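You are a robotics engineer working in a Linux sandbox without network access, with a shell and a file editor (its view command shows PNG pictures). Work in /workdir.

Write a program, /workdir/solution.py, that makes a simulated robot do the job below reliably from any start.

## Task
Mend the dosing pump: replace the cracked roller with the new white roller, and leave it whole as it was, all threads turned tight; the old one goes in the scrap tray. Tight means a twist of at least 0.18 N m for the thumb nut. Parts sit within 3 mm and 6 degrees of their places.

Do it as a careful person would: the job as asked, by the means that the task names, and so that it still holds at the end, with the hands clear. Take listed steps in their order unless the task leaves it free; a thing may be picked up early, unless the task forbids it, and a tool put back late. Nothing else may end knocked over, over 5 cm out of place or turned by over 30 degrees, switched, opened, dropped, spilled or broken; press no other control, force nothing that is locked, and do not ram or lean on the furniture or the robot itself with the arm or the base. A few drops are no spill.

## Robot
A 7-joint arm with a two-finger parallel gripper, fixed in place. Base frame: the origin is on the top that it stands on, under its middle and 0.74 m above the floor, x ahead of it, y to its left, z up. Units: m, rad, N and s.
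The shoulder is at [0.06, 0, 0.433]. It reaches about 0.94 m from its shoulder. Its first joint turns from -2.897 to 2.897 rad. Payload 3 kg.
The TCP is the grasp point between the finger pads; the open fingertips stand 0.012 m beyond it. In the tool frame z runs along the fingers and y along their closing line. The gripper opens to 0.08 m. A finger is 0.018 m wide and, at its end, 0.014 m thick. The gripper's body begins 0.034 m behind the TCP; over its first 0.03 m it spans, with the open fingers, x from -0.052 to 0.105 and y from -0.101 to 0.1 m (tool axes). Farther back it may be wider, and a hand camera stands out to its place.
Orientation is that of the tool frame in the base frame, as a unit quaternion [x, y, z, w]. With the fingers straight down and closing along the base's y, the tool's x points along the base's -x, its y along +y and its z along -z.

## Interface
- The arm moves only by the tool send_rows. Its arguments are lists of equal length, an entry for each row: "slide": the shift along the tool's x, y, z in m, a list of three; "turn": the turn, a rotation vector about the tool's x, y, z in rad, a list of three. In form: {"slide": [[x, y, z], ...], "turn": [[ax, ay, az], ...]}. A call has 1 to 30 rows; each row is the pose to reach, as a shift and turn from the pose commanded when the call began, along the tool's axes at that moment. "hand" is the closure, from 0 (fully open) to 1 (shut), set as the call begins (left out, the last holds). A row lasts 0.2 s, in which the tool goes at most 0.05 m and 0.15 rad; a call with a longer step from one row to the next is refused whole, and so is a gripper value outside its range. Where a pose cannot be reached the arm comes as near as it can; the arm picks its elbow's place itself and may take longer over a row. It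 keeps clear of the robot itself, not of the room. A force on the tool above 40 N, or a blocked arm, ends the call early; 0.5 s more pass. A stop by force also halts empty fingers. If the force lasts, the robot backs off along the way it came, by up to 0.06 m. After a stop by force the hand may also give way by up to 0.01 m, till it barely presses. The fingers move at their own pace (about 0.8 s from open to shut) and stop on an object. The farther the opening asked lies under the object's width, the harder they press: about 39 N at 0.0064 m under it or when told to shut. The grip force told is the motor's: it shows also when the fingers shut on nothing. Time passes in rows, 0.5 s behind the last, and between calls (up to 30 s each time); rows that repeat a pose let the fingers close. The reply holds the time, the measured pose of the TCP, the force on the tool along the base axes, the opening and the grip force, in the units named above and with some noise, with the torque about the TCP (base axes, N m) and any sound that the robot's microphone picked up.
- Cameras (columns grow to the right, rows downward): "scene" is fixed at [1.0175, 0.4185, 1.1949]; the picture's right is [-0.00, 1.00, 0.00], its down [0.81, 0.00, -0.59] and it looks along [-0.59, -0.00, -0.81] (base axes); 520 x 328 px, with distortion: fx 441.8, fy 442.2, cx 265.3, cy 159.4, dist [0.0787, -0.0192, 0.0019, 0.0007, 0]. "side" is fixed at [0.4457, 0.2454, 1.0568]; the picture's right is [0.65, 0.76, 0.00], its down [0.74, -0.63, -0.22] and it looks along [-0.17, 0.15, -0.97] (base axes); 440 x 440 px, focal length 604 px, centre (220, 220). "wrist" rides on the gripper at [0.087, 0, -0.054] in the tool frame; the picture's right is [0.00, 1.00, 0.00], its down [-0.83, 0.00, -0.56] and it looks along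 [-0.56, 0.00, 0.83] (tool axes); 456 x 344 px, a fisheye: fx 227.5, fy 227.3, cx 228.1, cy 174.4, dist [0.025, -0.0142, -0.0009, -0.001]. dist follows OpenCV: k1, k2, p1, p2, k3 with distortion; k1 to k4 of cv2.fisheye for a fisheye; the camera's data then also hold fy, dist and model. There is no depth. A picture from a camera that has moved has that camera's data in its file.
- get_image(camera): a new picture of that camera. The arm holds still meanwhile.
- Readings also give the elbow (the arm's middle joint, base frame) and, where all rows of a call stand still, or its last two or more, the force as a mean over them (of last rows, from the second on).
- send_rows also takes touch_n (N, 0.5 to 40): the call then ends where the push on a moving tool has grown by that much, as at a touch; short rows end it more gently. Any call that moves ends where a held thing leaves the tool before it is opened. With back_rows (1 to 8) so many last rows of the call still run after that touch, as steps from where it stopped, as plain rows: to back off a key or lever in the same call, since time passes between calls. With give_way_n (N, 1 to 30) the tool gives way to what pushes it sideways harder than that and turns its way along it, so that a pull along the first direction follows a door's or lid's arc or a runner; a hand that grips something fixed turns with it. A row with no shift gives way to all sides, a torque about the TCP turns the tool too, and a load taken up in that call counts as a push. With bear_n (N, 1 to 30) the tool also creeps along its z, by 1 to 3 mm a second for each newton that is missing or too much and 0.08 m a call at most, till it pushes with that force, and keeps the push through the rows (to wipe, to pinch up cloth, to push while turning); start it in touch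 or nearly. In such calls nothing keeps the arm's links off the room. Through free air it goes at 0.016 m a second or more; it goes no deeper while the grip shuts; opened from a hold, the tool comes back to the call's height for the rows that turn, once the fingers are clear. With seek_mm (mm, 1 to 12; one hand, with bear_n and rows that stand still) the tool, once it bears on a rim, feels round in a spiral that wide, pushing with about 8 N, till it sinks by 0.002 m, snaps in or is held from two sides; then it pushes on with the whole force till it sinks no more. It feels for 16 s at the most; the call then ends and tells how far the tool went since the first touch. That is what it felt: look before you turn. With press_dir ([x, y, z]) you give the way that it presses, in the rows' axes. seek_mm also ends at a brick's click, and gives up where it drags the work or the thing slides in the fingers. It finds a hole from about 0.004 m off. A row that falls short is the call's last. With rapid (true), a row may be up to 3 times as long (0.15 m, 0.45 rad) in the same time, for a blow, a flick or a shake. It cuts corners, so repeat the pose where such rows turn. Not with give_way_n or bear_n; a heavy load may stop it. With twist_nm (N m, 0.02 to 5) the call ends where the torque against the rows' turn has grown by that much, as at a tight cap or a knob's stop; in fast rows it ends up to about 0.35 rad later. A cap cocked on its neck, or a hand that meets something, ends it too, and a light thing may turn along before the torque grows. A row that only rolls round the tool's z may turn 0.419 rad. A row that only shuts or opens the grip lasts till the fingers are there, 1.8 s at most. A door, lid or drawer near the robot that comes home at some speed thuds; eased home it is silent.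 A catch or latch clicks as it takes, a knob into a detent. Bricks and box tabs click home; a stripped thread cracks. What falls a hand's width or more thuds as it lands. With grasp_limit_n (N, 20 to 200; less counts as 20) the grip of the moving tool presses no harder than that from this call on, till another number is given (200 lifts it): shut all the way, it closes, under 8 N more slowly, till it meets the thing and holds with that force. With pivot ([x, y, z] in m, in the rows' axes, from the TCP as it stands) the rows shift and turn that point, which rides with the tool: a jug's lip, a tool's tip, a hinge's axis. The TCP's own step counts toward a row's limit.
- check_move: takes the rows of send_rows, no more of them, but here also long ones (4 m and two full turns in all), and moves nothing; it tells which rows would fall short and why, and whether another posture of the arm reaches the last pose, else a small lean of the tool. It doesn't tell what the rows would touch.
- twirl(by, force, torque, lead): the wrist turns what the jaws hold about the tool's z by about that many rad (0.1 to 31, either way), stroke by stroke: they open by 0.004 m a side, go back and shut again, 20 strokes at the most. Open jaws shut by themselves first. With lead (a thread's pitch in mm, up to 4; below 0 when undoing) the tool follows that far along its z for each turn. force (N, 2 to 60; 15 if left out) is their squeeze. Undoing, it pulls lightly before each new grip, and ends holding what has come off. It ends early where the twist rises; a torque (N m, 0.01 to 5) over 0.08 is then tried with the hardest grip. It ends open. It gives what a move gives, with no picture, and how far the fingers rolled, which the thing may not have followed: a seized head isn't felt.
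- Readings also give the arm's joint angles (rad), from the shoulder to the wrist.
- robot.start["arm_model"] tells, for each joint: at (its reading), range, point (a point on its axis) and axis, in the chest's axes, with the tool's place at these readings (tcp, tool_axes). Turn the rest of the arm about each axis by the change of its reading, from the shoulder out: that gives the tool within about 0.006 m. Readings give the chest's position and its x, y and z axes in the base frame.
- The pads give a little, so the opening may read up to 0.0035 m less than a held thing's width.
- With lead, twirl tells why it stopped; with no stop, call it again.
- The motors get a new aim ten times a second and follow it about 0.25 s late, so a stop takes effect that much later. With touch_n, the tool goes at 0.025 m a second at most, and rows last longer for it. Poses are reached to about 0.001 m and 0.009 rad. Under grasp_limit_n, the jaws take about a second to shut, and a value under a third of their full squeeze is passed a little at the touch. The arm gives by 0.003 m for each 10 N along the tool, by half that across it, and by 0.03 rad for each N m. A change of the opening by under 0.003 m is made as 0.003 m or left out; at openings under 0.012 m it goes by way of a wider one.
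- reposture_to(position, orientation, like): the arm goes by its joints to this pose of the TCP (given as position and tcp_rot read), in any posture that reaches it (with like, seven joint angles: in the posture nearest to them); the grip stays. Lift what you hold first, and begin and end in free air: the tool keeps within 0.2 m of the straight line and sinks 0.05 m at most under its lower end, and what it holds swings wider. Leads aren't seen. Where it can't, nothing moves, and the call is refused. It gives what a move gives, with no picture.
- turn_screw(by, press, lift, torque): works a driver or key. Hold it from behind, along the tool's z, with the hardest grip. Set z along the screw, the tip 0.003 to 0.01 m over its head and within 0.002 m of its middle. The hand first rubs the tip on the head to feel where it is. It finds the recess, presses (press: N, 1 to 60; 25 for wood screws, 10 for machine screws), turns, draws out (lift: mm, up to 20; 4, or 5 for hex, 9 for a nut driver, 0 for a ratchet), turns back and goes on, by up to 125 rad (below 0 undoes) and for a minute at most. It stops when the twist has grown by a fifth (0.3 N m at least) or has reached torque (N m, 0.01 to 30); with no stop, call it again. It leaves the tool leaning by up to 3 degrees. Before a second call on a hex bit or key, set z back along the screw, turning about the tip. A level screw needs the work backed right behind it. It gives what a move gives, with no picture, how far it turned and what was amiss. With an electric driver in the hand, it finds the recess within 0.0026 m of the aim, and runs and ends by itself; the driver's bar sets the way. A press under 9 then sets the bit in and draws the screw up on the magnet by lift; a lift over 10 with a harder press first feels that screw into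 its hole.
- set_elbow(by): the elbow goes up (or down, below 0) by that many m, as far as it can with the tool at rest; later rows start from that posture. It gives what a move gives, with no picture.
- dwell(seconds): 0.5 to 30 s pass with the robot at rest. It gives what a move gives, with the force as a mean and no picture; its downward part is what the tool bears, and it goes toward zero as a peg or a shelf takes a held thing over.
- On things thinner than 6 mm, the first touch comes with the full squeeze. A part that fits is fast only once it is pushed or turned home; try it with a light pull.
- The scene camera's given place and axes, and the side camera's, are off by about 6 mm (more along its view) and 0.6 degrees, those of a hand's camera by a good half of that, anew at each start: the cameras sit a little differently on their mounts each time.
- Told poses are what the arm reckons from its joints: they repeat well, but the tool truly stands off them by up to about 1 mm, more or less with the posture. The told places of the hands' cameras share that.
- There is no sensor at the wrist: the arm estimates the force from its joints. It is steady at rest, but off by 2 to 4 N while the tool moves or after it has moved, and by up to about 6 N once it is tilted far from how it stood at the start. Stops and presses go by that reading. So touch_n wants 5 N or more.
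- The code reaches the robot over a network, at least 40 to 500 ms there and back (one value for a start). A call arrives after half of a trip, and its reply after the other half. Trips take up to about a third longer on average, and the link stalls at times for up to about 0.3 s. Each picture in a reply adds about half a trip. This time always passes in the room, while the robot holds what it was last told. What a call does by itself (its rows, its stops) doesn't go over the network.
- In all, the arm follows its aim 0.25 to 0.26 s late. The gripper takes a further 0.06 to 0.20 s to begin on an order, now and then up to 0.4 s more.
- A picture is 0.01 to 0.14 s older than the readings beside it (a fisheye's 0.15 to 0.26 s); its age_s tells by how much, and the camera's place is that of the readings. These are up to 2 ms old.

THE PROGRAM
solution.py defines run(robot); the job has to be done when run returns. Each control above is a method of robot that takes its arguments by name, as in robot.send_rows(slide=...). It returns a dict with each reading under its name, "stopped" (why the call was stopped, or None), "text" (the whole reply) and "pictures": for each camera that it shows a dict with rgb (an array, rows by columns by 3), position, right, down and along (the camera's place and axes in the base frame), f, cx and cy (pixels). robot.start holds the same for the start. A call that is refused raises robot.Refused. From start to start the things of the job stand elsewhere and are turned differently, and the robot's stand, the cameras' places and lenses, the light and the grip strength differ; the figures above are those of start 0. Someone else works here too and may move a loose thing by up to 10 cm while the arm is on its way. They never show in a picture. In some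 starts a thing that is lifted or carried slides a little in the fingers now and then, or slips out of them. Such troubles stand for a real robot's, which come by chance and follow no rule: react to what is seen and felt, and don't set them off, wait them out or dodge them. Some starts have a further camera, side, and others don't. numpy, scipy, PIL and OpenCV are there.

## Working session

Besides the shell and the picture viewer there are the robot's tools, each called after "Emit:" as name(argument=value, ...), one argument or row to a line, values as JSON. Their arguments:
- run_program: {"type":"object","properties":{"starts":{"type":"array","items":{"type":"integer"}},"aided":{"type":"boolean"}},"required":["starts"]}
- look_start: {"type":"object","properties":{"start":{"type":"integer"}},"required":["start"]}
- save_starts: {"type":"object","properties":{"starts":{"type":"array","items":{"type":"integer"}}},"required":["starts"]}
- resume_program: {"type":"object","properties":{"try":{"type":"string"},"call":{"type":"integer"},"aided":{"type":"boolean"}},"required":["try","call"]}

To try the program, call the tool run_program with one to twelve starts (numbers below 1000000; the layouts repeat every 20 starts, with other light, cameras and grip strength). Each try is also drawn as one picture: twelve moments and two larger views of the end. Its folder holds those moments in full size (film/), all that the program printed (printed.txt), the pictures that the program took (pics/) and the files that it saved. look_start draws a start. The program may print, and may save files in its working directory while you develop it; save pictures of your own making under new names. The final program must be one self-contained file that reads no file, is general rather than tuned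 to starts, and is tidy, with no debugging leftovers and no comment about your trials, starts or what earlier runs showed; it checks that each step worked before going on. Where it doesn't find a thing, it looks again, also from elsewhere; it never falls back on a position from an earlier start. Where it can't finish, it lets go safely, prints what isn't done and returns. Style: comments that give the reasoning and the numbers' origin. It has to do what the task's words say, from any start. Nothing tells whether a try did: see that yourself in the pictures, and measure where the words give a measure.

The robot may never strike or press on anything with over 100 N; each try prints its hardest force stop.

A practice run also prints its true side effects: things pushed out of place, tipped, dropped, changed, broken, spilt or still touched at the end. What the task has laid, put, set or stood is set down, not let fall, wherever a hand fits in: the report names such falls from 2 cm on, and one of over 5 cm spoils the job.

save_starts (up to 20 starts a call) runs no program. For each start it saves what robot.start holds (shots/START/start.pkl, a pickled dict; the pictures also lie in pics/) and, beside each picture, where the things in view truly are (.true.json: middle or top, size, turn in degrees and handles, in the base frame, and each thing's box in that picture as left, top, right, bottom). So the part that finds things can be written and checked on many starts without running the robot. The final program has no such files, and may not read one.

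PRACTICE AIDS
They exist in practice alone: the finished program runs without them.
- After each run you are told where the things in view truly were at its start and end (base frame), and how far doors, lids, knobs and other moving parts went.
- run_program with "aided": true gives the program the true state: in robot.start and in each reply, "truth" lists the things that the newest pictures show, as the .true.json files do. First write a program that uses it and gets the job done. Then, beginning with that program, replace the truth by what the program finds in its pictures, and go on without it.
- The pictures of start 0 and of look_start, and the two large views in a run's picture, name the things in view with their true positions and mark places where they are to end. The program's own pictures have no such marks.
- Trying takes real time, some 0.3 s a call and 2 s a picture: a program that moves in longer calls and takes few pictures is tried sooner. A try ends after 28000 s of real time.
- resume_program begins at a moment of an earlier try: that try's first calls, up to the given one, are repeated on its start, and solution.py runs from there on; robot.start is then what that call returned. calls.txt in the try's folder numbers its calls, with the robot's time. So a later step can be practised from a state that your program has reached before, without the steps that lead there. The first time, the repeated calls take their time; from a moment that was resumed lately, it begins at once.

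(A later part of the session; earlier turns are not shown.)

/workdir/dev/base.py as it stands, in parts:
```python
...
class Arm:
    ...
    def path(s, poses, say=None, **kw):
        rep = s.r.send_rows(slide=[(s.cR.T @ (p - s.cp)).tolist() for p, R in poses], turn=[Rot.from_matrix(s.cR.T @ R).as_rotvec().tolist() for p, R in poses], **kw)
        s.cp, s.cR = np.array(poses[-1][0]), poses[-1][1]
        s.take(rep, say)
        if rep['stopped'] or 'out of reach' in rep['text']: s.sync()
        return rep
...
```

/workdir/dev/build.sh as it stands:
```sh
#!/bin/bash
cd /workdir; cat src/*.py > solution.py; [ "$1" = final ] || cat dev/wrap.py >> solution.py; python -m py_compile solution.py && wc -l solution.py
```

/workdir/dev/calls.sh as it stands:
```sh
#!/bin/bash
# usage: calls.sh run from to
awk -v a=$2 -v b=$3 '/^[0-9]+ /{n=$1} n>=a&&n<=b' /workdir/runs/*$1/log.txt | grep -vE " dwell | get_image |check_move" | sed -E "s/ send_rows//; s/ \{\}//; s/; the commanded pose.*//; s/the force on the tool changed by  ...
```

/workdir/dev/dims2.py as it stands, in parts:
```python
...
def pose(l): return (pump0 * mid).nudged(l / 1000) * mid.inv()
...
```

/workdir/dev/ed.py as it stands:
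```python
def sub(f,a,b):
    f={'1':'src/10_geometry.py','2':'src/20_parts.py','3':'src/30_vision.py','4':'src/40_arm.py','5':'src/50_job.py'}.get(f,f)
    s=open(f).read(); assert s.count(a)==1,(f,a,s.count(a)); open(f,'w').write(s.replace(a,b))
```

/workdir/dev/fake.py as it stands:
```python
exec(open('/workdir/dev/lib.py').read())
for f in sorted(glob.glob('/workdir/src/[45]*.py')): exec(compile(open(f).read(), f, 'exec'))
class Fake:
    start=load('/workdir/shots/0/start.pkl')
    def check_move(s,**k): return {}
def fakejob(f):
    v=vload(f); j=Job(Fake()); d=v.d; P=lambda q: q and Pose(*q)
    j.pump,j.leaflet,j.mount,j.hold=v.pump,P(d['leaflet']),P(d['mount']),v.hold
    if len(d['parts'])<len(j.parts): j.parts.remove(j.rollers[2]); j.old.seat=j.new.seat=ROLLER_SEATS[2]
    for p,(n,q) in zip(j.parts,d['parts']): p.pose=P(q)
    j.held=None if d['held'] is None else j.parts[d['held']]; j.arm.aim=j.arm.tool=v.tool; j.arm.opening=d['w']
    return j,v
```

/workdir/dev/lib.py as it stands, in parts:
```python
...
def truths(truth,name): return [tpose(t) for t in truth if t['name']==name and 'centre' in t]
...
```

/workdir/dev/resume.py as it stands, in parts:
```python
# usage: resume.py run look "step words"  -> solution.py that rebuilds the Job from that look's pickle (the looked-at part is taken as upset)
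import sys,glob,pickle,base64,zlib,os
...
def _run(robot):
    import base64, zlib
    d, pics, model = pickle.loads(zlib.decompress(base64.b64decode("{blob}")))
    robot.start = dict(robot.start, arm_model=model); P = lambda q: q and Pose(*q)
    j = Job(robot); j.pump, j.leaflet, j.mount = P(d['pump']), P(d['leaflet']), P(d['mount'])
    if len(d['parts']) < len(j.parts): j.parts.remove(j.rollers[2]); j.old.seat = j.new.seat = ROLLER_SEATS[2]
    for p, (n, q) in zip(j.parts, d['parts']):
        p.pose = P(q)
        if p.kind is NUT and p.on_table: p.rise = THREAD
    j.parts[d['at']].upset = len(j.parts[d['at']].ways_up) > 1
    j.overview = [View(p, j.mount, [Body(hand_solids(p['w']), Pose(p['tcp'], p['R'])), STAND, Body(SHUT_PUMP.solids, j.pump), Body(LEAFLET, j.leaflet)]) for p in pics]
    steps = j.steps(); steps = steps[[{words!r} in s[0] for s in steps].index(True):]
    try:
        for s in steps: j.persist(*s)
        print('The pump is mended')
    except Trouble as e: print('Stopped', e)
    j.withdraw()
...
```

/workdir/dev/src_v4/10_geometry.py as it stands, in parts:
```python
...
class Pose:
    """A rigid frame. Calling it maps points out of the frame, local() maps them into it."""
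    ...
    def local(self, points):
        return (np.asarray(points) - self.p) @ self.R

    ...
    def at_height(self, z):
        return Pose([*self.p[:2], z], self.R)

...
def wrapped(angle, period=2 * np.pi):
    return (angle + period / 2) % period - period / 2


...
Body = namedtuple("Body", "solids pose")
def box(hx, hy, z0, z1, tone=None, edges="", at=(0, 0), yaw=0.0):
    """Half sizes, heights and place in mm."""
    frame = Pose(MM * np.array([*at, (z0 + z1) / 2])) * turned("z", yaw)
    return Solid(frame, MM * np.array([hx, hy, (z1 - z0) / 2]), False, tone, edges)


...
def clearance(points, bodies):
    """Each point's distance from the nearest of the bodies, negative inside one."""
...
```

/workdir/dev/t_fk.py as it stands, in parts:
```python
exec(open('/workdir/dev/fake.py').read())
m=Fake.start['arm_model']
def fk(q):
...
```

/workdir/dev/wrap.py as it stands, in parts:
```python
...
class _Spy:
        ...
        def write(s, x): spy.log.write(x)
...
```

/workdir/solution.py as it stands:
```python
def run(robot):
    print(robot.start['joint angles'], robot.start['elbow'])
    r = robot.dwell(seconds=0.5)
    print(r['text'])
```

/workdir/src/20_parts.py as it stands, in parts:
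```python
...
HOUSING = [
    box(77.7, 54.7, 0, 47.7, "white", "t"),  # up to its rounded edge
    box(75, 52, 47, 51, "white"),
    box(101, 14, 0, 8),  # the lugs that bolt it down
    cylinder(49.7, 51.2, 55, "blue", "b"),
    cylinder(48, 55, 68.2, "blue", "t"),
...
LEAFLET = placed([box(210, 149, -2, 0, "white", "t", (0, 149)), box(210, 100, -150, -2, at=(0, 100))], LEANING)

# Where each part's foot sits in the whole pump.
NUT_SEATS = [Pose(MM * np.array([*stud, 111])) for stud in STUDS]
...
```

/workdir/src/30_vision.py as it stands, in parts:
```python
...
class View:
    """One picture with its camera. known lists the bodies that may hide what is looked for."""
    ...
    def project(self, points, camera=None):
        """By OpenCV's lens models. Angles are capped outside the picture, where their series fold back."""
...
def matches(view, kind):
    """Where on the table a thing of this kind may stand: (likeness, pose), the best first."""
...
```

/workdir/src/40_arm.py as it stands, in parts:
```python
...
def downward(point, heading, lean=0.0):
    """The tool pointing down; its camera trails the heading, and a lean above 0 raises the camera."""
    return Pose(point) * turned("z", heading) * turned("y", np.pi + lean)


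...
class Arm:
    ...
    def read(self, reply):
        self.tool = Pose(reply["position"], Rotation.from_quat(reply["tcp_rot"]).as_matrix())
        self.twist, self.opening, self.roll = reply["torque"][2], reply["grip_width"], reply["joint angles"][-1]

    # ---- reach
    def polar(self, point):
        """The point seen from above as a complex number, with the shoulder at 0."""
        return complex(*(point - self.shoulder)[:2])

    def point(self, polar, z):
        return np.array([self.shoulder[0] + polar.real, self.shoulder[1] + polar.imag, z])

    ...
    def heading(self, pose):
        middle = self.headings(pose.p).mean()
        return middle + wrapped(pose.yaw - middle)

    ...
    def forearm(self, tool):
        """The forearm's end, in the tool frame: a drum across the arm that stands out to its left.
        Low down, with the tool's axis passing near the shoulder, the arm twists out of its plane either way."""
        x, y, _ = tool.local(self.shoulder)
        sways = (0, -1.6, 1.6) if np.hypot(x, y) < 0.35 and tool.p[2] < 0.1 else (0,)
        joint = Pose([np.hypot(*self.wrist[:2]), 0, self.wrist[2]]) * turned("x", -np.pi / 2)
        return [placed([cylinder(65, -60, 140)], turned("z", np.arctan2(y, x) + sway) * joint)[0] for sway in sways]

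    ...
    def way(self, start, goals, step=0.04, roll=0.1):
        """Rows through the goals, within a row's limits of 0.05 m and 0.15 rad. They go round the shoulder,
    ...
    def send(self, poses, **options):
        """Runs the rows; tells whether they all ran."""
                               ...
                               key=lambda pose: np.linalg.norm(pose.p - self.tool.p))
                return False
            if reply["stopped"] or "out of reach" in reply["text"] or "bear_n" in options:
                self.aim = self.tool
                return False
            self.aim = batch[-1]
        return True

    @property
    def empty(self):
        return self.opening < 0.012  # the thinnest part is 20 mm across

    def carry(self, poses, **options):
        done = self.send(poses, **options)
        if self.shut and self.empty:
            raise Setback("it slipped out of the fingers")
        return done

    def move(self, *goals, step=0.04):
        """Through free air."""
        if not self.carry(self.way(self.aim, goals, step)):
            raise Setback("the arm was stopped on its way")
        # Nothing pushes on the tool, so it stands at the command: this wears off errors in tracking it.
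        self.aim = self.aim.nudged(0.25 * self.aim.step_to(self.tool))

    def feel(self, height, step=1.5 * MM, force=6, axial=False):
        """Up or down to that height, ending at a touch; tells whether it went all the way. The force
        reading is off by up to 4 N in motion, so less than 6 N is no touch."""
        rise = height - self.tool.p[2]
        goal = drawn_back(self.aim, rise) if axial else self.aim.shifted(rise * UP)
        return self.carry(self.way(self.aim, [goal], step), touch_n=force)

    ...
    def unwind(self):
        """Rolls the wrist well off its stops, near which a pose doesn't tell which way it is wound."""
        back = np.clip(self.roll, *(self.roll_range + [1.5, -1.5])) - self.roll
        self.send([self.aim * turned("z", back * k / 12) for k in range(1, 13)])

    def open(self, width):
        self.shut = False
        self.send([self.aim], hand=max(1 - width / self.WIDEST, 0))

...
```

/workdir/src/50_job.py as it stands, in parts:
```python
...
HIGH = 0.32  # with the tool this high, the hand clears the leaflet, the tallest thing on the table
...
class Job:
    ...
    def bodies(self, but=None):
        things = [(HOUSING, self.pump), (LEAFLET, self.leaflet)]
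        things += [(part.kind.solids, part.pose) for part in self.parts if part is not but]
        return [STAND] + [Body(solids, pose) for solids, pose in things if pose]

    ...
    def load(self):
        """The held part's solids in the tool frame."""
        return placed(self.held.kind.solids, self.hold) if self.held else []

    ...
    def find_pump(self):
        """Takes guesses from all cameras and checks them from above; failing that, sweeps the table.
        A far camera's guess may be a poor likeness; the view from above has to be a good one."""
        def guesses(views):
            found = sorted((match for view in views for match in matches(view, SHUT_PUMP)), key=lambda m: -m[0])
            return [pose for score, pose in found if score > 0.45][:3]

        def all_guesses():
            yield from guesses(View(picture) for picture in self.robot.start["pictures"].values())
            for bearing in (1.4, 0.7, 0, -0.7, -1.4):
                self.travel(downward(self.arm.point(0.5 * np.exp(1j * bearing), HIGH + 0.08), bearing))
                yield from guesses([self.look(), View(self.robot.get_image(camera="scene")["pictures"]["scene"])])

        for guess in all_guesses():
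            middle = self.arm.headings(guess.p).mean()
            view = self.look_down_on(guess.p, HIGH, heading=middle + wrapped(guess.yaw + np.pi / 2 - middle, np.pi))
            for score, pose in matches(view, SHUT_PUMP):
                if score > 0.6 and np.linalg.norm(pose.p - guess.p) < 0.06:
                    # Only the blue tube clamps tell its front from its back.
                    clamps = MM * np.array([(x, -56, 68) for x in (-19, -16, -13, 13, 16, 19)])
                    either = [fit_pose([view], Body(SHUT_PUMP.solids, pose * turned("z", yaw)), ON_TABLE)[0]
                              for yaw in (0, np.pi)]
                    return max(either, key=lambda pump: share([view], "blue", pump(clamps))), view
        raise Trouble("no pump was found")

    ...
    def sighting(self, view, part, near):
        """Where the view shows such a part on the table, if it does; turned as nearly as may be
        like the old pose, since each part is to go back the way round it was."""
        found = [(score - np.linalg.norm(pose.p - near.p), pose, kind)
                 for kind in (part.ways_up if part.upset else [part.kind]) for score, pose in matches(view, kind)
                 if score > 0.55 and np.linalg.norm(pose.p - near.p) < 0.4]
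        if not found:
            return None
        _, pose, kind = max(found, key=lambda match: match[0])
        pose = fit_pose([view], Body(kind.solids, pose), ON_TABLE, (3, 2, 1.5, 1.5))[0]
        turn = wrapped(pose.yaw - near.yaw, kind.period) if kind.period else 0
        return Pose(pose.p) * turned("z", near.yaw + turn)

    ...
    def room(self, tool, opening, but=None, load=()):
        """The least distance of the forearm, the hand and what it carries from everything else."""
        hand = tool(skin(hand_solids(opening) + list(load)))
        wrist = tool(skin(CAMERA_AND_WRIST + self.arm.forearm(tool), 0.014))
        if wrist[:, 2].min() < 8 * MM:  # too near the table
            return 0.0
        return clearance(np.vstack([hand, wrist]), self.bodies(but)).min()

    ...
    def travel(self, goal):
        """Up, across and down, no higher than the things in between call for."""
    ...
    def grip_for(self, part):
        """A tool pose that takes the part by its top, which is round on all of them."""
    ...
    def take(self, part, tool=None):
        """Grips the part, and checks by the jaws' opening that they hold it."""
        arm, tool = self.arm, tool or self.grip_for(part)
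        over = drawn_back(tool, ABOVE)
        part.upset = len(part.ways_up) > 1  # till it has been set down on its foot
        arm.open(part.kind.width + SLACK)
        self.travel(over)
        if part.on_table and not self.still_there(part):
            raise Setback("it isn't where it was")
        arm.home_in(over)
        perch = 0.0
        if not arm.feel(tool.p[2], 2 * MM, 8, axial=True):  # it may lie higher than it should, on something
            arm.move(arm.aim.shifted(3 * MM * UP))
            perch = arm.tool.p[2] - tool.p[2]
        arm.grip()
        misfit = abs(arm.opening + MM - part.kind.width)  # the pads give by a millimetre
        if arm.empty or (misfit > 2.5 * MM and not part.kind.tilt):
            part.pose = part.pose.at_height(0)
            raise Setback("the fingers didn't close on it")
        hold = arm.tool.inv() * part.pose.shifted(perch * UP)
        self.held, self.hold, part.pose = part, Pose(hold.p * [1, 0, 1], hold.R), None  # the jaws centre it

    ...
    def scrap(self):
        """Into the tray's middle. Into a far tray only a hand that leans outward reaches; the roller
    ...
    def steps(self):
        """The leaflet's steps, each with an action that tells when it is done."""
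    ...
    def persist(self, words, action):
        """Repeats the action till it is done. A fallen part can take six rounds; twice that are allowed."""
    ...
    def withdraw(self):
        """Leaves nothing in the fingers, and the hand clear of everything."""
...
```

View /workdir/v/m.png

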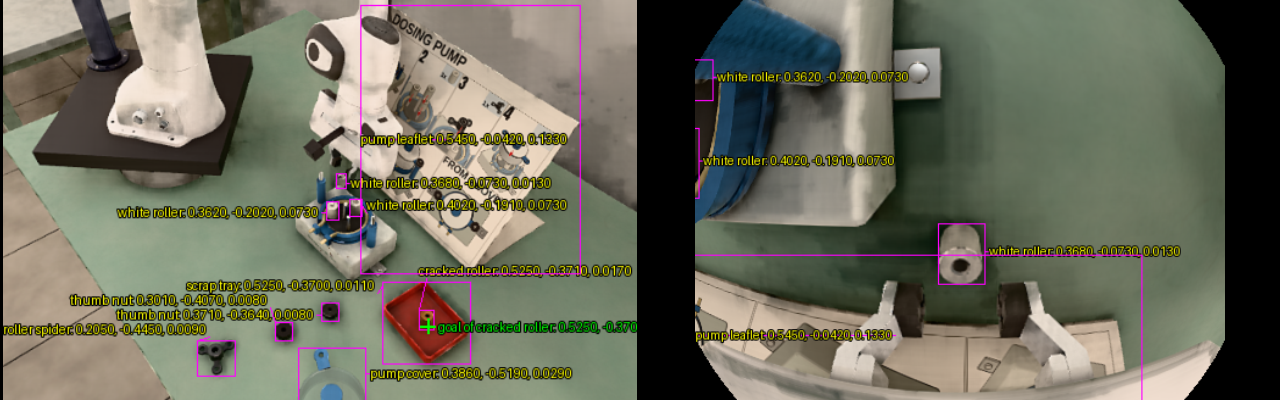

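```bash
cd /workdir && cat src/*.py > solution.py && python - <<'E'
import pickle,base64,zlib
blob=base64.b64encode(zlib.compress(pickle.dumps(pickle.load(open('shots/0/start.pkl','rb'))['arm_model']))).decode()
open('solution.py','a').write(f'''
def run(robot):
    import base64, zlib, pickle
    robot.start = dict(robot.start, arm_model=pickle.loads(zlib.decompress(base64.b64decode("{blob}"))))
    arm = Arm(robot)
    def show(w, r=None):
        r = r or robot.dwell(seconds=0.5); arm.read(r); x, y, _ = arm.tool.local(arm.shoulder)
        print(w, r['t'], r['position'], 'sway %.2f' % wrapped(-arm.roll - np.arctan2(y, x)), r['elbow'], r['stopped'], r['text'].split('chest axes')[1][50:].replace(chr(10), ' | '))
    def up():
        try: show('elbow', robot.set_elbow(by=0.2))
        except robot.Refused as e: print('refused', e)
    top = arm.aim
    show('start'); up(); up()
    arm.send(arm.way(arm.aim, [Pose([0.3738, -0.0663, 0.0489], Rotation.from_quat([-0.378, 0.917, -0.048, -0.12]).as_matrix())])); show('down')
    arm.send(arm.way(arm.aim, [top])); show('top'); up()
    arm.send(arm.way(arm.aim, [top.at_height(0.3)]))
    for p in ((0.35, 0.2), (0.3, 0.3), (0.45, 0.3), (0.6, 0.45)):
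        arm.send(arm.way(arm.aim, [downward([*p, 0.3], 1.0), downward([*p, 0.16], 1.0)])); show('at'); up()
        arm.send(arm.way(arm.aim, [downward([*p, 0.02], 1.0)])); show('down')
        arm.send(arm.way(arm.aim, [downward([*p, 0.3], 1.0)]))
''')
E
cat > dev/t_sway.py <<'E'
exec(open('/workdir/dev/fake.py').read())
import re
arm=Arm(Fake())
for d in sorted(sum([glob.glob(f'runs/{a}*') for a in sys.argv[1:]],[])):
    J={int(l.split()[0]):float(re.search(r'j7=(\S+)',l).group(1)) for l in open(d+'/log.txt') if 'j7=' in l}; R=[]
    for f in sorted(glob.glob(d+'/v*.pkl')):
        p=load(f); t=Pose(p['tcp'],p['R']); n=int(f[-8:-4]); x,y,_=t.local(arm.shoulder)
        R.append(-wrapped(J[n-1]+np.arctan2(y,x)))
    print(d[14:],np.round(np.percentile(R,[0,50,100]),2),end='; ')
E
python dev/t_sway.py 033 039
```

```text
301 [-0.56 -0.26  0.06]; 302 [-0.53 -0.28  0.13]; 303 [-0.75 -0.22  0.12]; 304 [-0.41 -0.13  0.26]; 305 [-0.2   0.13  0.42]; 307 [-0.27 -0.12  0.3 ]; 309 [-0.2   0.05  0.42]; 311 [-0.23  0.01  0.34]; 314 [-0.66 -0.27  0.05]; 316 [-0.54 -0.21  0.14]; 318 [-0.53 -0.2   0.21]; 319 [-1.02 -0.77 -0.19]; 1000 [-0.3  -0.05  0.29]; 1006 [-0.8  -0.32  0.1 ]; 1008 [-0.06  0.16  0.62]; 1010 [-0.4  -0.14  0.31]; 1012 [-0.55 -0.17  0.17]; 1013 [-0.53 -0.22  0.16]; 1015 [-0.33 -0.14  0.23]; 1017 [-0.46 -0.25  0.15]; 1039 [-0.42  0.53  1.14]; 1047 [-0.55 -0.33  0.01]; 1054 [-0.59 -0.22  0.15]; 1071 [-0.42 -0.21  0.02]; 
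```

Emit:
resume_program(
  try="039_start1039",
  call=260,
  aided=true,
)

```text
start 1039: the program ran to its end; ended at 518 s after 33 calls; force stops 3, the hardest at 128 N; side effects: none; picture: runs/041_start1039/film.png
truly, at the start (base frame, m): white roller middle [0.402, -0.191, 0.073], turned -45.0 degrees; white roller middle [0.362, -0.202, 0.073], turned -45.0 degrees; white roller middle [0.368, -0.073, 0.013], turned -116.0 degrees; roller spider middle [0.39, -0.204, 0.095], turned -45.0 degrees; pump cover middle [0.385, -0.208, 0.098], turned -45.0 degrees; thumb nut middle [0.339, -0.162, 0.119], turned -45.0 degrees; thumb nut middle [0.432, -0.255, 0.119], turned -45.0 degrees; cracked roller middle [0.392, -0.232, 0.073], turned -45.0 degrees; scrap tray top [0.525, -0.37, 0.004], turned 129.0 degrees; pump leaflet middle [0.545, -0.042, 0.133], turned -49.0 degrees; scrap tray middle [0.525, -0.37, 0.011], turned 129.0 degrees
truly, at the end (base frame, m): white roller middle [0.402, -0.191, 0.073], turned -45.0 degrees; white roller middle [0.362, -0.202, 0.073], turned -45.0 degrees; white roller middle [0.368, -0.073, 0.013], turned -116.0 degrees; roller spider middle [0.205, -0.445, 0.009], turned -45.0 degrees; pump cover middle [0.386, -0.519, 0.029], turned -72.0 degrees; thumb nut middle [0.371, -0.364, 0.008], turned -43.0 degrees; thumb nut middle [0.301, -0.407, 0.008], turned -45.0 degrees; cracked roller middle [0.525, -0.371, 0.017], turned -95.0 degrees; scrap tray top [0.525, -0.37, 0.004], turned 129.0 degrees; pump leaflet middle [0.546, -0.044, 0.133], turned -50.0 degrees
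start 469.7 [0.4037, -0.0366, 0.1606] sway 0.60 [0.1849, 0.0699, 0.7259] None 0]]
elbow 470.9 [0.4037, -0.0367, 0.1602] sway 0.44 [0.1859, 0.0409, 0.732] None 0]]
elbow 471.9 [0.4037, -0.0367, 0.1603] sway 0.44 [0.1859, 0.0409, 0.732] None 0]]
down 474.4 [0.3739, -0.0661, 0.0485] sway 0.59 [0.2969, 0.095, 0.6371] None 0]]
top 476.8 [0.4041, -0.037, 0.1603] sway 0.44 [0.186, 0.04, 0.7321] None 0]]
elbow 477.8 [0.4041, -0.037, 0.1603] sway 0.44 [0.186, 0.04, 0.7321] None 0]]
at 485.1 [0.3512, 0.2001, 0.1601] sway 0.31 [0.144, 0.0989, 0.733] None 0]]
elbow 486.0 [0.3512, 0.2001, 0.1601] sway 0.31 [0.1439, 0.1001, 0.733] None 0]]
down 488.6 [0.3509, 0.1999, 0.0208] sway 0.69 [0.291, 0.1439, 0.6142] None 0]]
at 494.2 [0.3015, 0.2995, 0.1611] sway 0.30 [0.117, 0.1319, 0.7259] None 0]]
elbow 495.2 [0.3015, 0.2995, 0.1611] sway 0.30 [0.117, 0.1319, 0.7259] None 0]]
down 497.8 [0.3014, 0.3002, 0.0207] sway 0.60 [0.222, 0.217, 0.616] None 0]]
at 505.1 [0.4509, 0.2997, 0.161] sway 0.41 [0.16, 0.1777, 0.688] None 0]]
elbow 506.2 [0.451, 0.2999, 0.1611] sway 0.33 [0.1709, 0.1661, 0.6919] None 0]]
down 508.8 [0.4514, 0.3004, 0.0216] sway 0.50 [0.245, 0.2141, 0.5959] None 0]]
at 514.1 [0.4742, 0.3226, 0.3015] sway 0.08 [0.138, 0.0901, 0.7371] None 0]] | stops so far: 1, the hardest at 128 N
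elbow 515.1 [0.4742, 0.3226, 0.3015] sway 0.08 [0.138, 0.0901, 0.7371] None 0]] | stops so far: 1, the hardest at 128 N
down 517.1 [0.4746, 0.3229, 0.3003] sway 0.09 [0.138, 0.0901, 0.7371] None 0]] | stops so far: 2, the hardest at 128 N
```

View /workdir/runs/041_start1039/film.png

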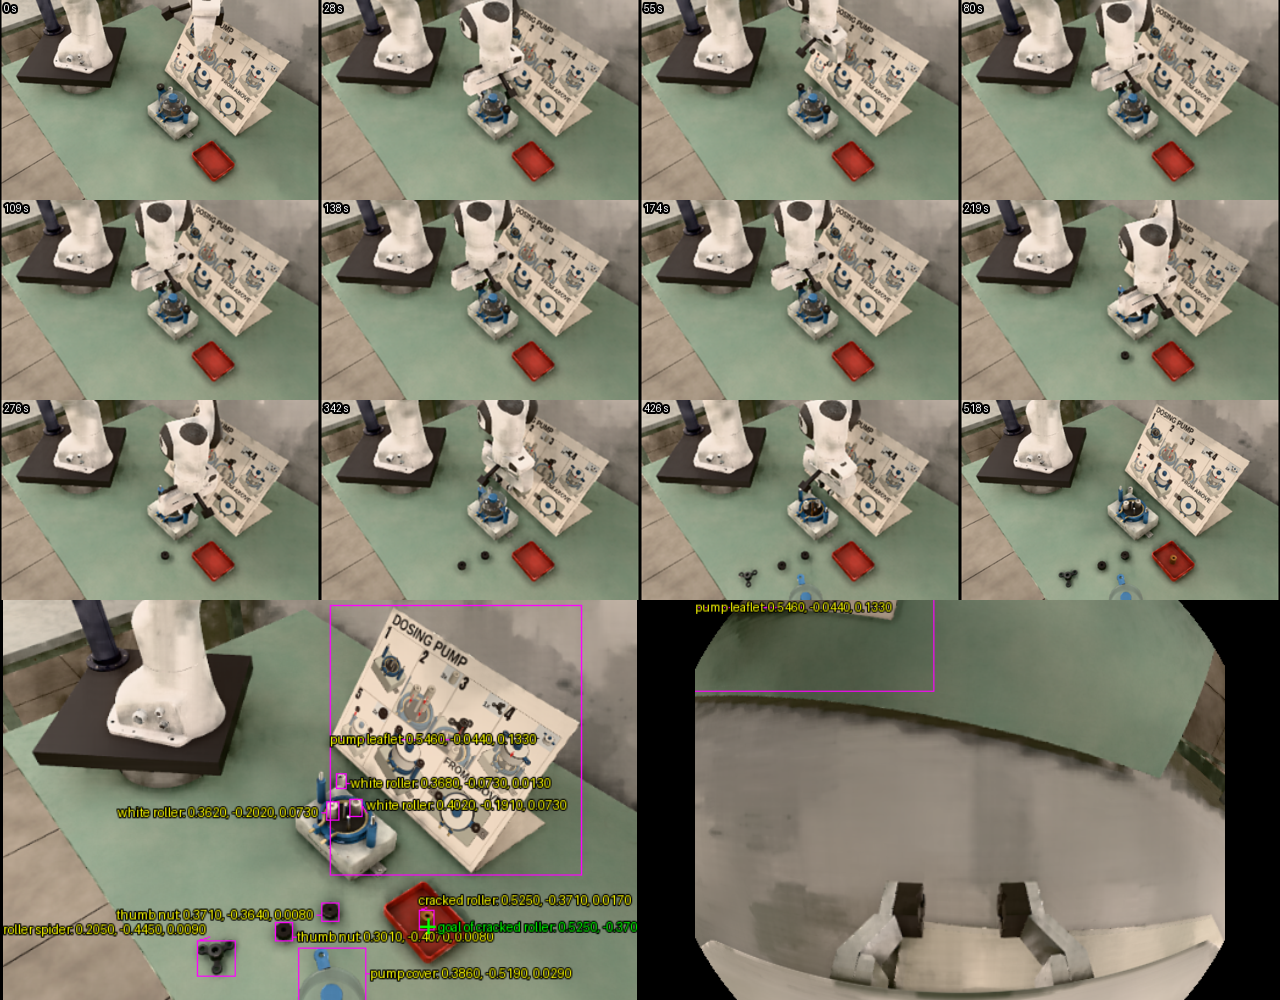

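```bash
cd /workdir; dev/build.sh; ls shots | wc -l; ls shots/0 shots/0/pics
```

```text
1424 solution.py
100
shots/0:
pics
start.pkl

shots/0/pics:
000_scene.json
000_scene.png
000_scene.true.json
000_side.json
000_side.png
000_side.true.json
000_wrist.json
000_wrist.png
000_wrist.true.json
```

```bash
cd /workdir && cat > dev/t_guess.py <<'E'
exec(open('/workdir/dev/fake.py').read())
import json
from multiprocessing import Pool
def one(d):
    s=load(d+'/start.pkl'); T=sum([json.load(open(f)) if isinstance(json.load(open(f)),list) else json.load(open(f)).get('things',[]) for f in glob.glob(d+'/pics/*.true.json')],[])
    c=truths(T,'pump cover')
    if not c: return d,None
    c=c[0]; n=c.R[:,1]
    found=sorted(((sc,p,cam) for cam,pic in s['pictures'].items() for sc,p in matches(View(pic),SHUT_PUMP)),key=lambda m:-m[0])
    good=[sc for sc,p,_ in found if np.hypot(*(p.p-c.p)[:2])<.05]; bad=[(round(float(sc),2),cam,round(float(n@p.p),2)) for sc,p,cam in found if np.hypot(*(p.p-c.p)[:2])>=.05]
    return d,max(good,default=0),bad[:1],n@c.p,n@s['position'],np.hypot(s['position'][0]-.06,s['position'][1])
R=Pool(4).map(one,sorted(glob.glob('shots/*')))
print([r[0] for r in R if r[1] is None]); R=[r for r in R if r[1] is not None]
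print('true',np.sort([r[1] for r in R])[:12]); print('false',sorted([r[2][0] for r in R if r[2]])[::-1][:10])
for k in (3,4,5): print(np.percentile([r[k] for r in R],[0,50,100]))
import re
far=[]
for d in glob.glob('runs/0[123]*'):
    fs=sorted(glob.glob(d+'/v*.pkl'))
    if not fs or not os.path.exists(d+'/log.txt') or not load(fs[-1]).get('pump'): continue
    n=Pose(*load(fs[-1])['pump']).R[:,1]; far.append((round(float(max(n@eval(x) for x in re.findall(r' p=(\[.*?\])',open(d+'/log.txt').read()))),2),d[5:]))
print(sorted(far)[::-1][:6])
E
sed -i 's/^import json/import json,os/' dev/t_guess.py; nproc; python dev/t_guess.py
```

```text
2
[]
true [0.79 0.8  0.8  0.81 0.83 0.83 0.83 0.84 0.84 0.84 0.84 0.85]
false [(0.59, 'wrist', 0.45), (0.58, 'wrist', 0.12), (0.56, 'wrist', 0.18), (0.55, 'wrist', 0.18), (0.51, 'wrist', 0.29), (0.51, 'wrist', 0.11), (0.49, 'side', 0.12), (0.49, 'scene', 0.26), (0.47, 'side', 0.69), (0.47, 'scene', 0.02)]
[0.12 0.18 0.28]
[-0.26  0.2   0.49]
[0.35 0.44 0.56]
[(0.62, '017_start34'), (0.46, '022_start244'), (0.44, '018_start26'), (0.44, '017_start26'), (0.41, '039_start1017'), (0.41, '039_start1015')]
```

```bash
cd /workdir && cat > dev/t_wall.py <<'E'
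exec(open('/workdir/dev/fake.py').read())
import json
tiles=[]
for k in (0,3,10,11,15,17,19,13):
    d=f'shots/{k}'; s=load(d+'/start.pkl'); T=sum([json.load(open(f)) if isinstance(json.load(open(f)),list) else json.load(open(f)).get('things',[]) for f in glob.glob(d+'/pics/*.true.json')],[])
    c=truths(T,'pump cover')[0].at_height(0); v=View(s['pictures']['scene'])
    X,Y=np.meshgrid(np.arange(-.7,.7,.005),np.arange(.8,-.5,-.005)); px=v.project(c(np.dstack([X,Y,0*X])))
    im=cv2.remap(v.rgb,px.astype(np.float32),None,cv2.INTER_LINEAR).astype(np.uint8)
    for y in (.2,.3,.4,.5): im[int((.8-y)/.005),::3]=(255,0,0)
    cv2.putText(im,f'{k} n={c.R[:,1]@c.p:.2f}',(3,255),0,.5,(255,255,0)); tiles.append(im)
cv2.imwrite('v/m.png',np.vstack([np.hstack(tiles[:4]),np.hstack(tiles[4:])])[...,::-1])
E
python dev/t_wall.py
```

```text
(no output)
```

View /workdir/v/m.png

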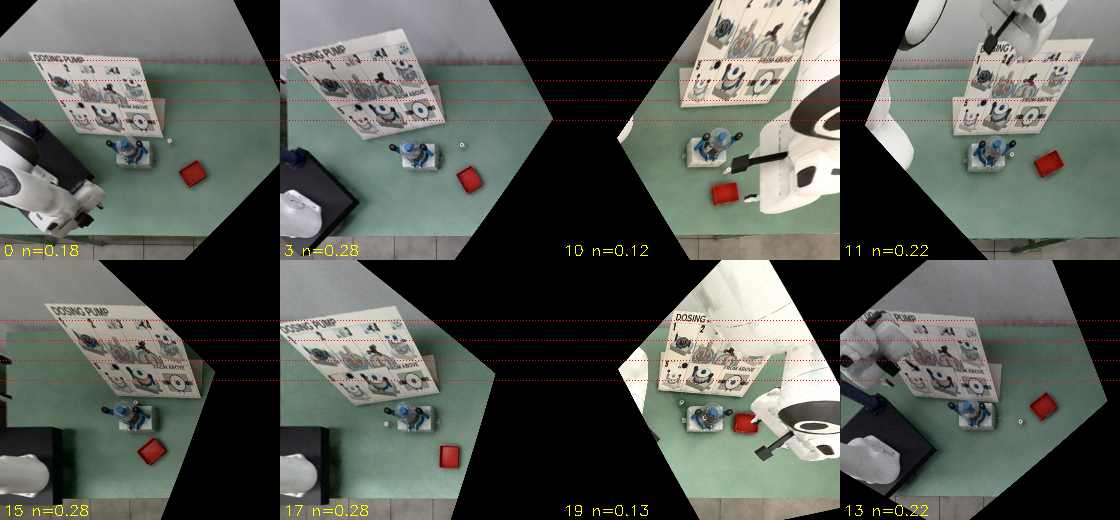

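```bash
cd /workdir && cat > dev/t_sway2.py <<'E'
exec(open('/workdir/dev/fake.py').read())
import re
arm=Arm(Fake()); R=[]
for d in sorted(sum([glob.glob(f'runs/{a}*') for a in ('017','018','022','033','039')],[])):
    if d.endswith('start34'): continue
    J={int(l.split()[0]):float(re.search(r'j7=(\S+)',l).group(1)) for l in open(d+'/log.txt') if 'j7=' in l}; last=None
    for f in sorted(glob.glob(d+'/v*.pkl')):
        p=load(f); t=Pose(p['tcp'],p['R']); n=int(f[-8:-4]); x,y,_=t.local(arm.shoulder); s=-wrapped(J[n-1]+np.arctan2(y,x))
        if 'still_there' in p['st']: R.append((np.hypot(x,y),last[0],arm.heading(t)-last[1],s))
        last=s,arm.heading(t)
R=np.array(R)
for a,b in ((0,.42),(.42,.5),(.5,.58),(.58,1)):
    m=(R[:,0]>a)&(R[:,0]<b); A=np.c_[R[m,1:3],np.ones(m.sum())]; c=np.linalg.lstsq(A,R[m,3],rcond=None)[0]
    print(a,b,m.sum(),'sway',np.percentile(R[m,3],[0,50,100]),'fit',c,'res',np.percentile(R[m,3]-A@c,[0,5,95,100]),'vs 1.3x',np.percentile(R[m,3]-1.3*R[m,1],[0,5,50,95,100]))
E
python dev/t_sway2.py; cat dev/t_map.py
```

```text
0 0.42 16 sway [-1.02 -0.38  1.67] fit [ 2.12 -0.64  0.07] res [-0.32 -0.29  0.57  0.65] vs 1.3x [-0.97 -0.39 -0.01  0.92  1.02]
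0.42 0.5 89 sway [-0.94 -0.36  0.88] fit [ 1.46 -0.22 -0.  ] res [-0.12 -0.05  0.07  0.22] vs 1.3x [-0.39 -0.16 -0.04  0.11  0.13]
0.5 0.58 62 sway [-0.76 -0.31  0.55] fit [ 1.34 -0.19 -0.01] res [-0.16 -0.06  0.05  0.17] vs 1.3x [-0.2  -0.08 -0.    0.07  0.49]
0.58 1 143 sway [-0.66 -0.21  0.55] fit [ 1.15 -0.11 -0.01] res [-0.12 -0.07  0.05  0.13] vs 1.3x [-0.17 -0.1   0.01  0.07  0.2 ]
exec(open('/workdir/dev/fake.py').read())
from multiprocessing import Pool
r=sys.argv[1]; name=sys.argv[2]
f=[f for f in sorted(glob.glob(f'runs/{r}/v*.pkl')) if load(f)['st'].count('still_there') and name in vload(f).name][0]
j,v=fakejob(f); L=j.pump.inv()*j.leaflet; print(L.p,L.yaw,j.pump.local(j.arm.shoulder)); part=j.parts[v.d['at']]
def cell(xy):
    part.pose=j.pump*Pose([*xy,0]); l=j.leaflet.local(part.pose.p)
    if clearance(part.pose(skin(part.kind.solids)),j.bodies(part)).min()<.0005 or l[1]>0 and abs(l[0])<.21: return '#'
    try: t=j.grip_for(part)
    except Trouble: return 'X'
    rm=j.room(t,part.kind.width+SLACK,part); l=np.hypot(*t.R[:2,2])
    return '!' if rm<.002 else '.' if l<.01 else str(int(l*10))
xs=[-.14,-.12,-.105,-.092,-.08,-.06,-.04,-.02,0,.02,.04,.06,.08,.092,.105,.12,.14]; t0=time.time()
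with Pool(2) as P:
    for y in [.13,.11,.09,.08,.069,.05,.03,0,-.03,-.05,-.069,-.08,-.09,-.11]: print('%5.0f '%(y*1000)+''.join(P.map(cell,[(x,y) for x in xs])))
```

```bash
cd /workdir && rm -rf dev/src_v5 && cp -r src dev/src_v5 && python - <<'E'
exec(open('dev/ed.py').read())
sub('4','''        """The forearm's end, in the tool frame: a drum across the arm that stands out to its left.
        Low down, with the tool's axis passing near the shoulder, the arm twists out of its plane either way."""
        x, y, _ = tool.local(self.shoulder)
        sways = (0, -1.6, 1.6) if np.hypot(x, y) < 0.35 and tool.p[2] < 0.1 else (0,)
''','''        """Where the forearm's end may be, in the tool frame: a drum across the arm that stands out to its
        left. The wrist's roll tells how far the arm sways out of its plane; on the way down to the table
        that grows by a third, and with the tool's axis near the shoulder it may go far either way."""
        x, y, _ = self.tool.local(self.shoulder)
        sways = [0, -1.33 * wrapped(self.roll + np.arctan2(y, x))]
        x, y, _ = tool.local(self.shoulder)
        sways += [-1.6, 1.6] if np.hypot(x, y) < 0.35 and tool.p[2] < 0.1 else []
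''')
sub('2','''# Where each part's foot''','''WALL = [box(1500, 50, 0, 1500, at=(0, 490))]  # the pump is bolted down with its back to it, 0.44 m off

# Where each part's foot''')
sub('5','''[(HOUSING, self.pump), (LEAFLET''','''[(HOUSING + WALL, self.pump), (LEAFLET''')
sub('5','''                 if score > 0.55 and np.linalg.norm(pose.p - near.p) < 0.4]
''','''                 if score > 0.55 and np.linalg.norm(pose.p - near.p) < 0.4
                 and clearance([pose.p], [Body(WALL, self.pump)])[0] > 0.2]  # or the forearm would meet it
''')
sub('5','''        """Takes guesses from all cameras and checks them from above; failing that, sweeps the table.
        A far camera's guess may be a poor likeness; the view from above has to be a good one."""''',
'''        """Takes guesses from all cameras and checks them from above; failing that, looks all round from
        close to the stand, clear of walls. A drawing of the pump reaches a likeness of 0.6 at most."""''')
sub('5','if score > 0.45][:3]','if score > 0.65][:3]')
sub('5','self.arm.point(0.5 * np.exp','self.arm.point(0.38 * np.exp')
E
sed -i 's/^def fakejob(f):/import re\ndef fakejob(f):/; s/^    return j,v/    n=int(f[-8:-4]); j.arm.roll=[float(re.search(r"j7=(\\S+)",l).group(1)) for l in open(f[:-9]+"log.txt") if l.startswith(f"{n-1} ")][0]\n    return j,v/' dev/fake.py
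cat > dev/t_grips.py <<'E'
exec(open('/workdir/dev/fake.py').read())
from multiprocessing import Pool
def one(d):
    fs=sorted(glob.glob(d+'/v*.pkl')); out=[]
    for f0,f in zip(fs,fs[1:]):
        p=load(f)
        if 'still_there' in p['st'] and p['parts'][p['at']][0]=='new roller': break
    j,v=fakejob(f); x,y,_=j.arm.tool.local(j.arm.shoulder)
    for s in (-.9,-.5,0,.3,.6,.9):
        j.arm.roll=-s-np.arctan2(y,x)
        try: t=j.grip_for(j.new); out.append('%.1f/%d'%(np.hypot(*t.R[:2,2]),1000*j.room(t,.031,j.new)))
        except Trouble: out.append('X')
    f=[f for f in fs if load(f)['st'].startswith('scrap')][-1]; j,v=fakejob(f); x,y,_=j.arm.tool.local(j.arm.shoulder); out.append('|')
    j.locate=lambda p:None; j.set_down=lambda t: out.append('%.1f'%np.hypot(*t.R[:2,2]))
    for s in (-.5,-.25,0,.25,.5):
        j.arm.roll=-s-np.arctan2(y,x)
        try: j.scrap()
        except Trouble: out.append('X')
    return f'{int(d.split("start")[1])%20}: '+' '.join(out)
ds={int(d.split('start')[1])%20:d for d in glob.glob('runs/033*')+glob.glob('runs/039*')}
print('\n'.join(Pool(2).map(one,[ds[k] for k in sorted(ds)])))
E
python dev/t_grips.py
```

```text
0: 0.0/16 0.0/16 0.0/16 0.2/14 0.5/15 0.2/14 | 0.0 0.0 0.0 0.0 0.0
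1: 0.0/23 0.0/23 0.0/23 0.0/23 0.0/23 0.0/23 | 0.0 0.0 0.0 0.0 0.0
2: 0.0/16 0.0/16 0.0/16 0.2/16 0.2/16 0.2/16 | 0.0 0.0 0.0 0.0 0.0
3: 0.2/20 0.2/20 0.2/20 0.2/20 0.2/20 0.2/20 | 0.0 0.0 0.0 0.0 0.0
4: 0.2/22 0.2/22 0.2/22 0.2/22 0.0/10 0.0/5 | 0.0 0.0 0.0 0.0 0.0
5: 0.0/18 0.0/18 0.0/18 0.0/18 0.0/15 0.2/15 | 0.0 0.0 0.0 0.0 0.0
6: 0.0/26 0.0/26 0.0/26 0.0/26 0.0/26 0.0/26 | 0.0 0.0 0.0 0.0 0.0
7: 0.0/17 0.0/17 0.0/17 0.0/17 0.0/17 0.0/17 | 0.2 0.2 0.2 0.2 0.2
8: 0.2/13 0.2/13 0.2/13 0.0/6 X X | 0.0 0.0 0.0 0.0 0.0
9: 0.2/14 0.2/14 0.2/14 0.2/9 0.0/4 X | 0.0 0.0 0.0 0.0 0.0
10: 0.0/19 0.0/19 0.0/19 0.0/19 0.0/19 0.0/19 | 0.0 0.0 0.0 0.0 0.0
11: 0.2/15 0.2/15 0.2/15 0.2/15 0.2/15 0.2/15 | 0.3 0.3 0.3 0.3 0.3
12: 0.0/17 0.0/17 0.0/17 0.0/17 0.0/15 0.0/17 | 0.0 0.0 0.0 0.0 0.0
13: 0.0/31 0.0/31 0.0/31 0.0/31 0.0/31 0.0/31 | 0.0 0.0 0.0 0.0 0.0
14: 0.0/18 0.0/18 0.0/18 0.0/18 0.0/18 0.0/18 | 0.0 0.0 0.0 0.0 0.0
15: 0.2/6 0.2/6 0.2/6 0.0/0 X X | 0.0 0.0 0.0 0.0 0.0
16: 0.0/41 0.0/41 0.0/41 0.0/41 0.0/41 0.0/41 | 0.0 0.0 0.0 0.0 0.0
17: 0.0/14 0.0/14 0.0/14 0.0/14 0.0/14 0.0/14 | 0.0 0.0 0.0 0.0 0.0
18: 0.2/16 0.2/16 0.2/16 0.0/12 0.0/6 0.2/6 | 0.0 0.0 0.0 0.0 0.0
19: 0.2/20 0.2/20 0.2/20 0.2/3 0.2/3 0.2/3 | 0.0 0.0 0.0 0.0 0.0
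```

```bash
cd /workdir && cp dev/src_v5/40_arm.py src/40_arm.py && python - <<'E'
exec(open('dev/ed.py').read())
sub('4','''        self.twist, self.opening, self.roll = reply["torque"][2], reply["grip_width"], reply["joint angles"][-1]
''','''        self.twist, self.opening, self.joints = reply["torque"][2], reply["grip_width"], reply["joint angles"]
''')
sub('4','''        back = np.clip(self.roll, *(self.roll_range + [1.5, -1.5])) - self.roll
''','''        back = np.clip(self.joints[6], *(self.roll_range + [1.5, -1.5])) - self.joints[6]
''')
sub('4','''    def open(self, width):
''','''    @property
    def sway(self):
        """How far the elbow has drifted round to the left, by the roll that the wrist makes up for it."""
        x, y, _ = self.tool.local(self.shoulder)
        return -wrapped(self.joints[6] + np.arctan2(y, x))

    def straighten(self):
        """Brings the elbow back over the line from the shoulder to the tool, which stays where it is."""
        q = self.joints
        like = [np.angle(self.polar(self.aim.p)), q[1], 0, q[3], 0, q[5], q[6] + self.sway]
        self.read(self.robot.reposture_to(position=self.aim.p.tolist(), like=[float(angle) for angle in like],
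                                          orientation=Rotation.from_matrix(self.aim.R).as_quat().tolist()))
        self.aim = self.tool

    def open(self, width):
''')
sub('5','''        self.travel(over)
        if part.on_table and not self.still_there''','''        if part.on_table and arm.sway > 0.15:  # that swings the forearm's bulge 20 mm farther out than reckoned
            self.travel(over.at_height(HIGH))
            with suppress(self.robot.Refused):
                arm.straighten()
        self.travel(over)
        if part.on_table and not self.still_there''')
E
sed -i 's/j.arm.roll=\(\[float.*\]\)\[0\]$/j.arm.joints=\1[:1]*7/' dev/fake.py; grep -n "\.roll\b" src/*.py
python dev/resume.py 039_start1039 258 "put the new roller"; sed -i "s/for s in steps: j.persist/j.new.upset = False\n        for s in steps[:2]: j.persist/" solution.py; tail -8 solution.py
```

```text
1445 solution.py
    j.overview = [View(p, j.mount, [Body(hand_solids(p['w']), Pose(p['tcp'], p['R'])), STAND, Body(SHUT_PUMP.solids, j.pump), Body(LEAFLET, j.leaflet)]) for p in pics]
    steps = j.steps(); steps = steps[['put the new roller' in s[0] for s in steps].index(True):]
    try:
        j.new.upset = False
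        for s in steps[:2]: j.persist(*s)
        print('The pump is mended')
    except Trouble as e: print('Stopped', e)
    j.withdraw()
```

Emit:
resume_program(
  try="039_start1039",
  call=260,
  aided=true,
)

```text
start 1039: the program ran to its end; ended at 605 s after 77 calls; force stops 0; side effects: none; picture: runs/042_start1039/film.png
truly, at the start (base frame, m): white roller middle [0.402, -0.191, 0.073], turned -45.0 degrees; white roller middle [0.362, -0.202, 0.073], turned -45.0 degrees; white roller middle [0.368, -0.073, 0.013], turned -116.0 degrees; roller spider middle [0.39, -0.204, 0.095], turned -45.0 degrees; pump cover middle [0.385, -0.208, 0.098], turned -45.0 degrees; thumb nut middle [0.339, -0.162, 0.119], turned -45.0 degrees; thumb nut middle [0.432, -0.255, 0.119], turned -45.0 degrees; cracked roller middle [0.392, -0.232, 0.073], turned -45.0 degrees; scrap tray top [0.525, -0.37, 0.004], turned 129.0 degrees; pump leaflet middle [0.545, -0.042, 0.133], turned -49.0 degrees; scrap tray middle [0.525, -0.37, 0.011], turned 129.0 degrees
truly, at the end (base frame, m): white roller middle [0.402, -0.191, 0.073], turned -45.0 degrees; white roller middle [0.362, -0.202, 0.073], turned -45.0 degrees; white roller middle [0.391, -0.232, 0.073], turned -72.0 degrees; roller spider middle [0.39, -0.204, 0.095], turned -43.0 degrees; pump cover middle [0.443, -0.568, 0.029], turned -73.0 degrees; thumb nut middle [0.371, -0.364, 0.008], turned -43.0 degrees; thumb nut middle [0.301, -0.407, 0.008], turned -45.0 degrees; cracked roller middle [0.525, -0.371, 0.017], turned -95.0 degrees; scrap tray top [0.525, -0.37, 0.004], turned 129.0 degrees; pump leaflet middle [0.545, -0.042, 0.133], turned -49.0 degrees;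 scrap tray middle [0.525, -0.37, 0.011], turned 129.0 degrees
returned 77 calls, cpu 7 | The pump is mended
```

```bash
cd /workdir && sh dev/calls.sh 042_start1039 1 22 210; python dev/t_sway.py 042; grep -c "leant" runs/042_start1039/log.txt; dev/build.sh
```

```text
1 _run>find>locate>look_down_on>travel>move n=6 p=[0.4038,-0.0372,0.1592] j7=-1.515 F=[0.3,-2.3,-0.3] T=[0.41,0.01,-0.04] w=0.0312 g=0.1 
   FOUND new roller on the table
5 _run>take>open n=1 {hand: 0.613} p=[0.4038,-0.037,0.1592] j7=-1.515 F=[0.1,-2.4,-0.2] T=[0.42,-0.02,-0.04] w=0.0312 g=0.1 
6 _run>take>travel>move n=12 p=[0.3737,-0.0672,0.3197] j7=-1.299 F=[0.9,0.5,0.3] T=[0.11,0.12,-0.07] w=0.0312 g=0.0 
7 _run>take>straighten reposture_to n=0 {position: [0.3737596270864514,-0.06680737637220413,0.319925],like: [-0.20924722183944675,0.735,0.0,2.803,0.0,1.0,-0.9350589742005497],orientation: [-0.37924137920568096,
8 _run>take>travel>move n=12 p=[0.3747,-0.0661,0.0481] j7=-0.201 F=[-0.7,-0.1,1.5] T=[0.16,-0.13,-0.2] w=0.0312 g=0.0 
   take [0.7,0.9]
   fill 1.00
11 _run>take>home_in n=5 p=[0.3738,-0.0664,0.0482] j7=-0.201 F=[0.2,1.0,0.5] T=[-0.1,-0.04,-0.06] w=0.0312 g=0.0 
12 _run>take>feel n=12 {touch_n: 8} p=[0.3703,-0.0707,0.0259] j7=-0.175 F=[0.1,0.5,1.2] T=[0.16,0.1,-0.1] w=0.0312 g=0.1 
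13 _run>take>grip n=1 {hand: 1.0,lim: 36} p=[0.3703,-0.0707,0.0259] j7=-0.175 F=[0.2,0.2,1.4] T=[0.18,0.1,-0.1] w=0.019 g=33.8 
14 _run>lift>feel n=8 {touch_n: 28} p=[0.3762,-0.0634,0.0621] j7=-0.223 F=[-1.2,-0.8,-1.1] T=[0.04,-0.23,-0.29] w=0.019 g=34.0 
   slip_on False
17 _run>install>park>look_down_on>travel>move n=22 p=[0.2702,-0.4948,0.0907] j7=-1.854 F=[-0.4,-2.1,0.2] T=[0.43,-0.06,0.04] w=0.019 g=33.9 
20 _run>install>park>set_down>travel>move n=12 p=[0.2763,-0.4899,0.0431] j7=-1.304 F=[0.0,0.9,2.8] T=[0.06,-0.03,0.03] w=0.019 g=34.5 
21 _run>install>park>set_down>feel n=28 {touch_n: 6} p=[0.2766,-0.4903,0.0259] j7=-1.297 F=[-0.4,-0.8,2.1] T=[0.19,-0.11,-0.14] w=0.019 g=33.8 stopped in row 22: touch
22 _run>install>park>set_down>let_go>open n=1 {hand: 0.613} p=[0.2755,-0.4893,0.0261] j7=-1.297 F=[0.6,-1.4,1.4] T=[0.27,-0.08,-0.22] w=0.0309 g=0.0 
1039 [-0.59 -0.07  0.62]; 0
1445 solution.py
```

```bash
cd /workdir && python - <<'E'
exec(open('dev/ed.py').read())
sub('4','''        """Brings the elbow back over the line from the shoulder to the tool, which stays where it is."""
        q = self.joints
        like = [np.angle(self.polar(self.aim.p)), q[1], 0, q[3], 0, q[5], q[6] + self.sway]
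        self.read(self.robot.reposture_to(position=self.aim.p.tolist(), like=[float(angle) for angle in like],
''','''        """With the tool in place, brings the elbow back and 0.1 rad beyond, so that it next sways to the right."""
        q = self.joints
        like = np.array([np.angle(self.polar(self.aim.p)) - 0.1, q[1], 0, q[3], -0.1, q[5], q[6] + self.sway + 0.1])
        self.read(self.robot.reposture_to(position=self.aim.p.tolist(), like=like.tolist(),
''')
E
dev/build.sh; cat src/*.py | awk 'length>120'; cat >> solution.py <<'E'
def _run(robot):
    robot.start = dict(robot.start, pictures={})
    j = Job(robot); j.persist(*j.steps()[0]); print('Stopped after the survey', j.pump.p, np.degrees(j.pump.yaw), bool(j.leaflet)); j.withdraw()
E
```

```text
1445 solution.py
```

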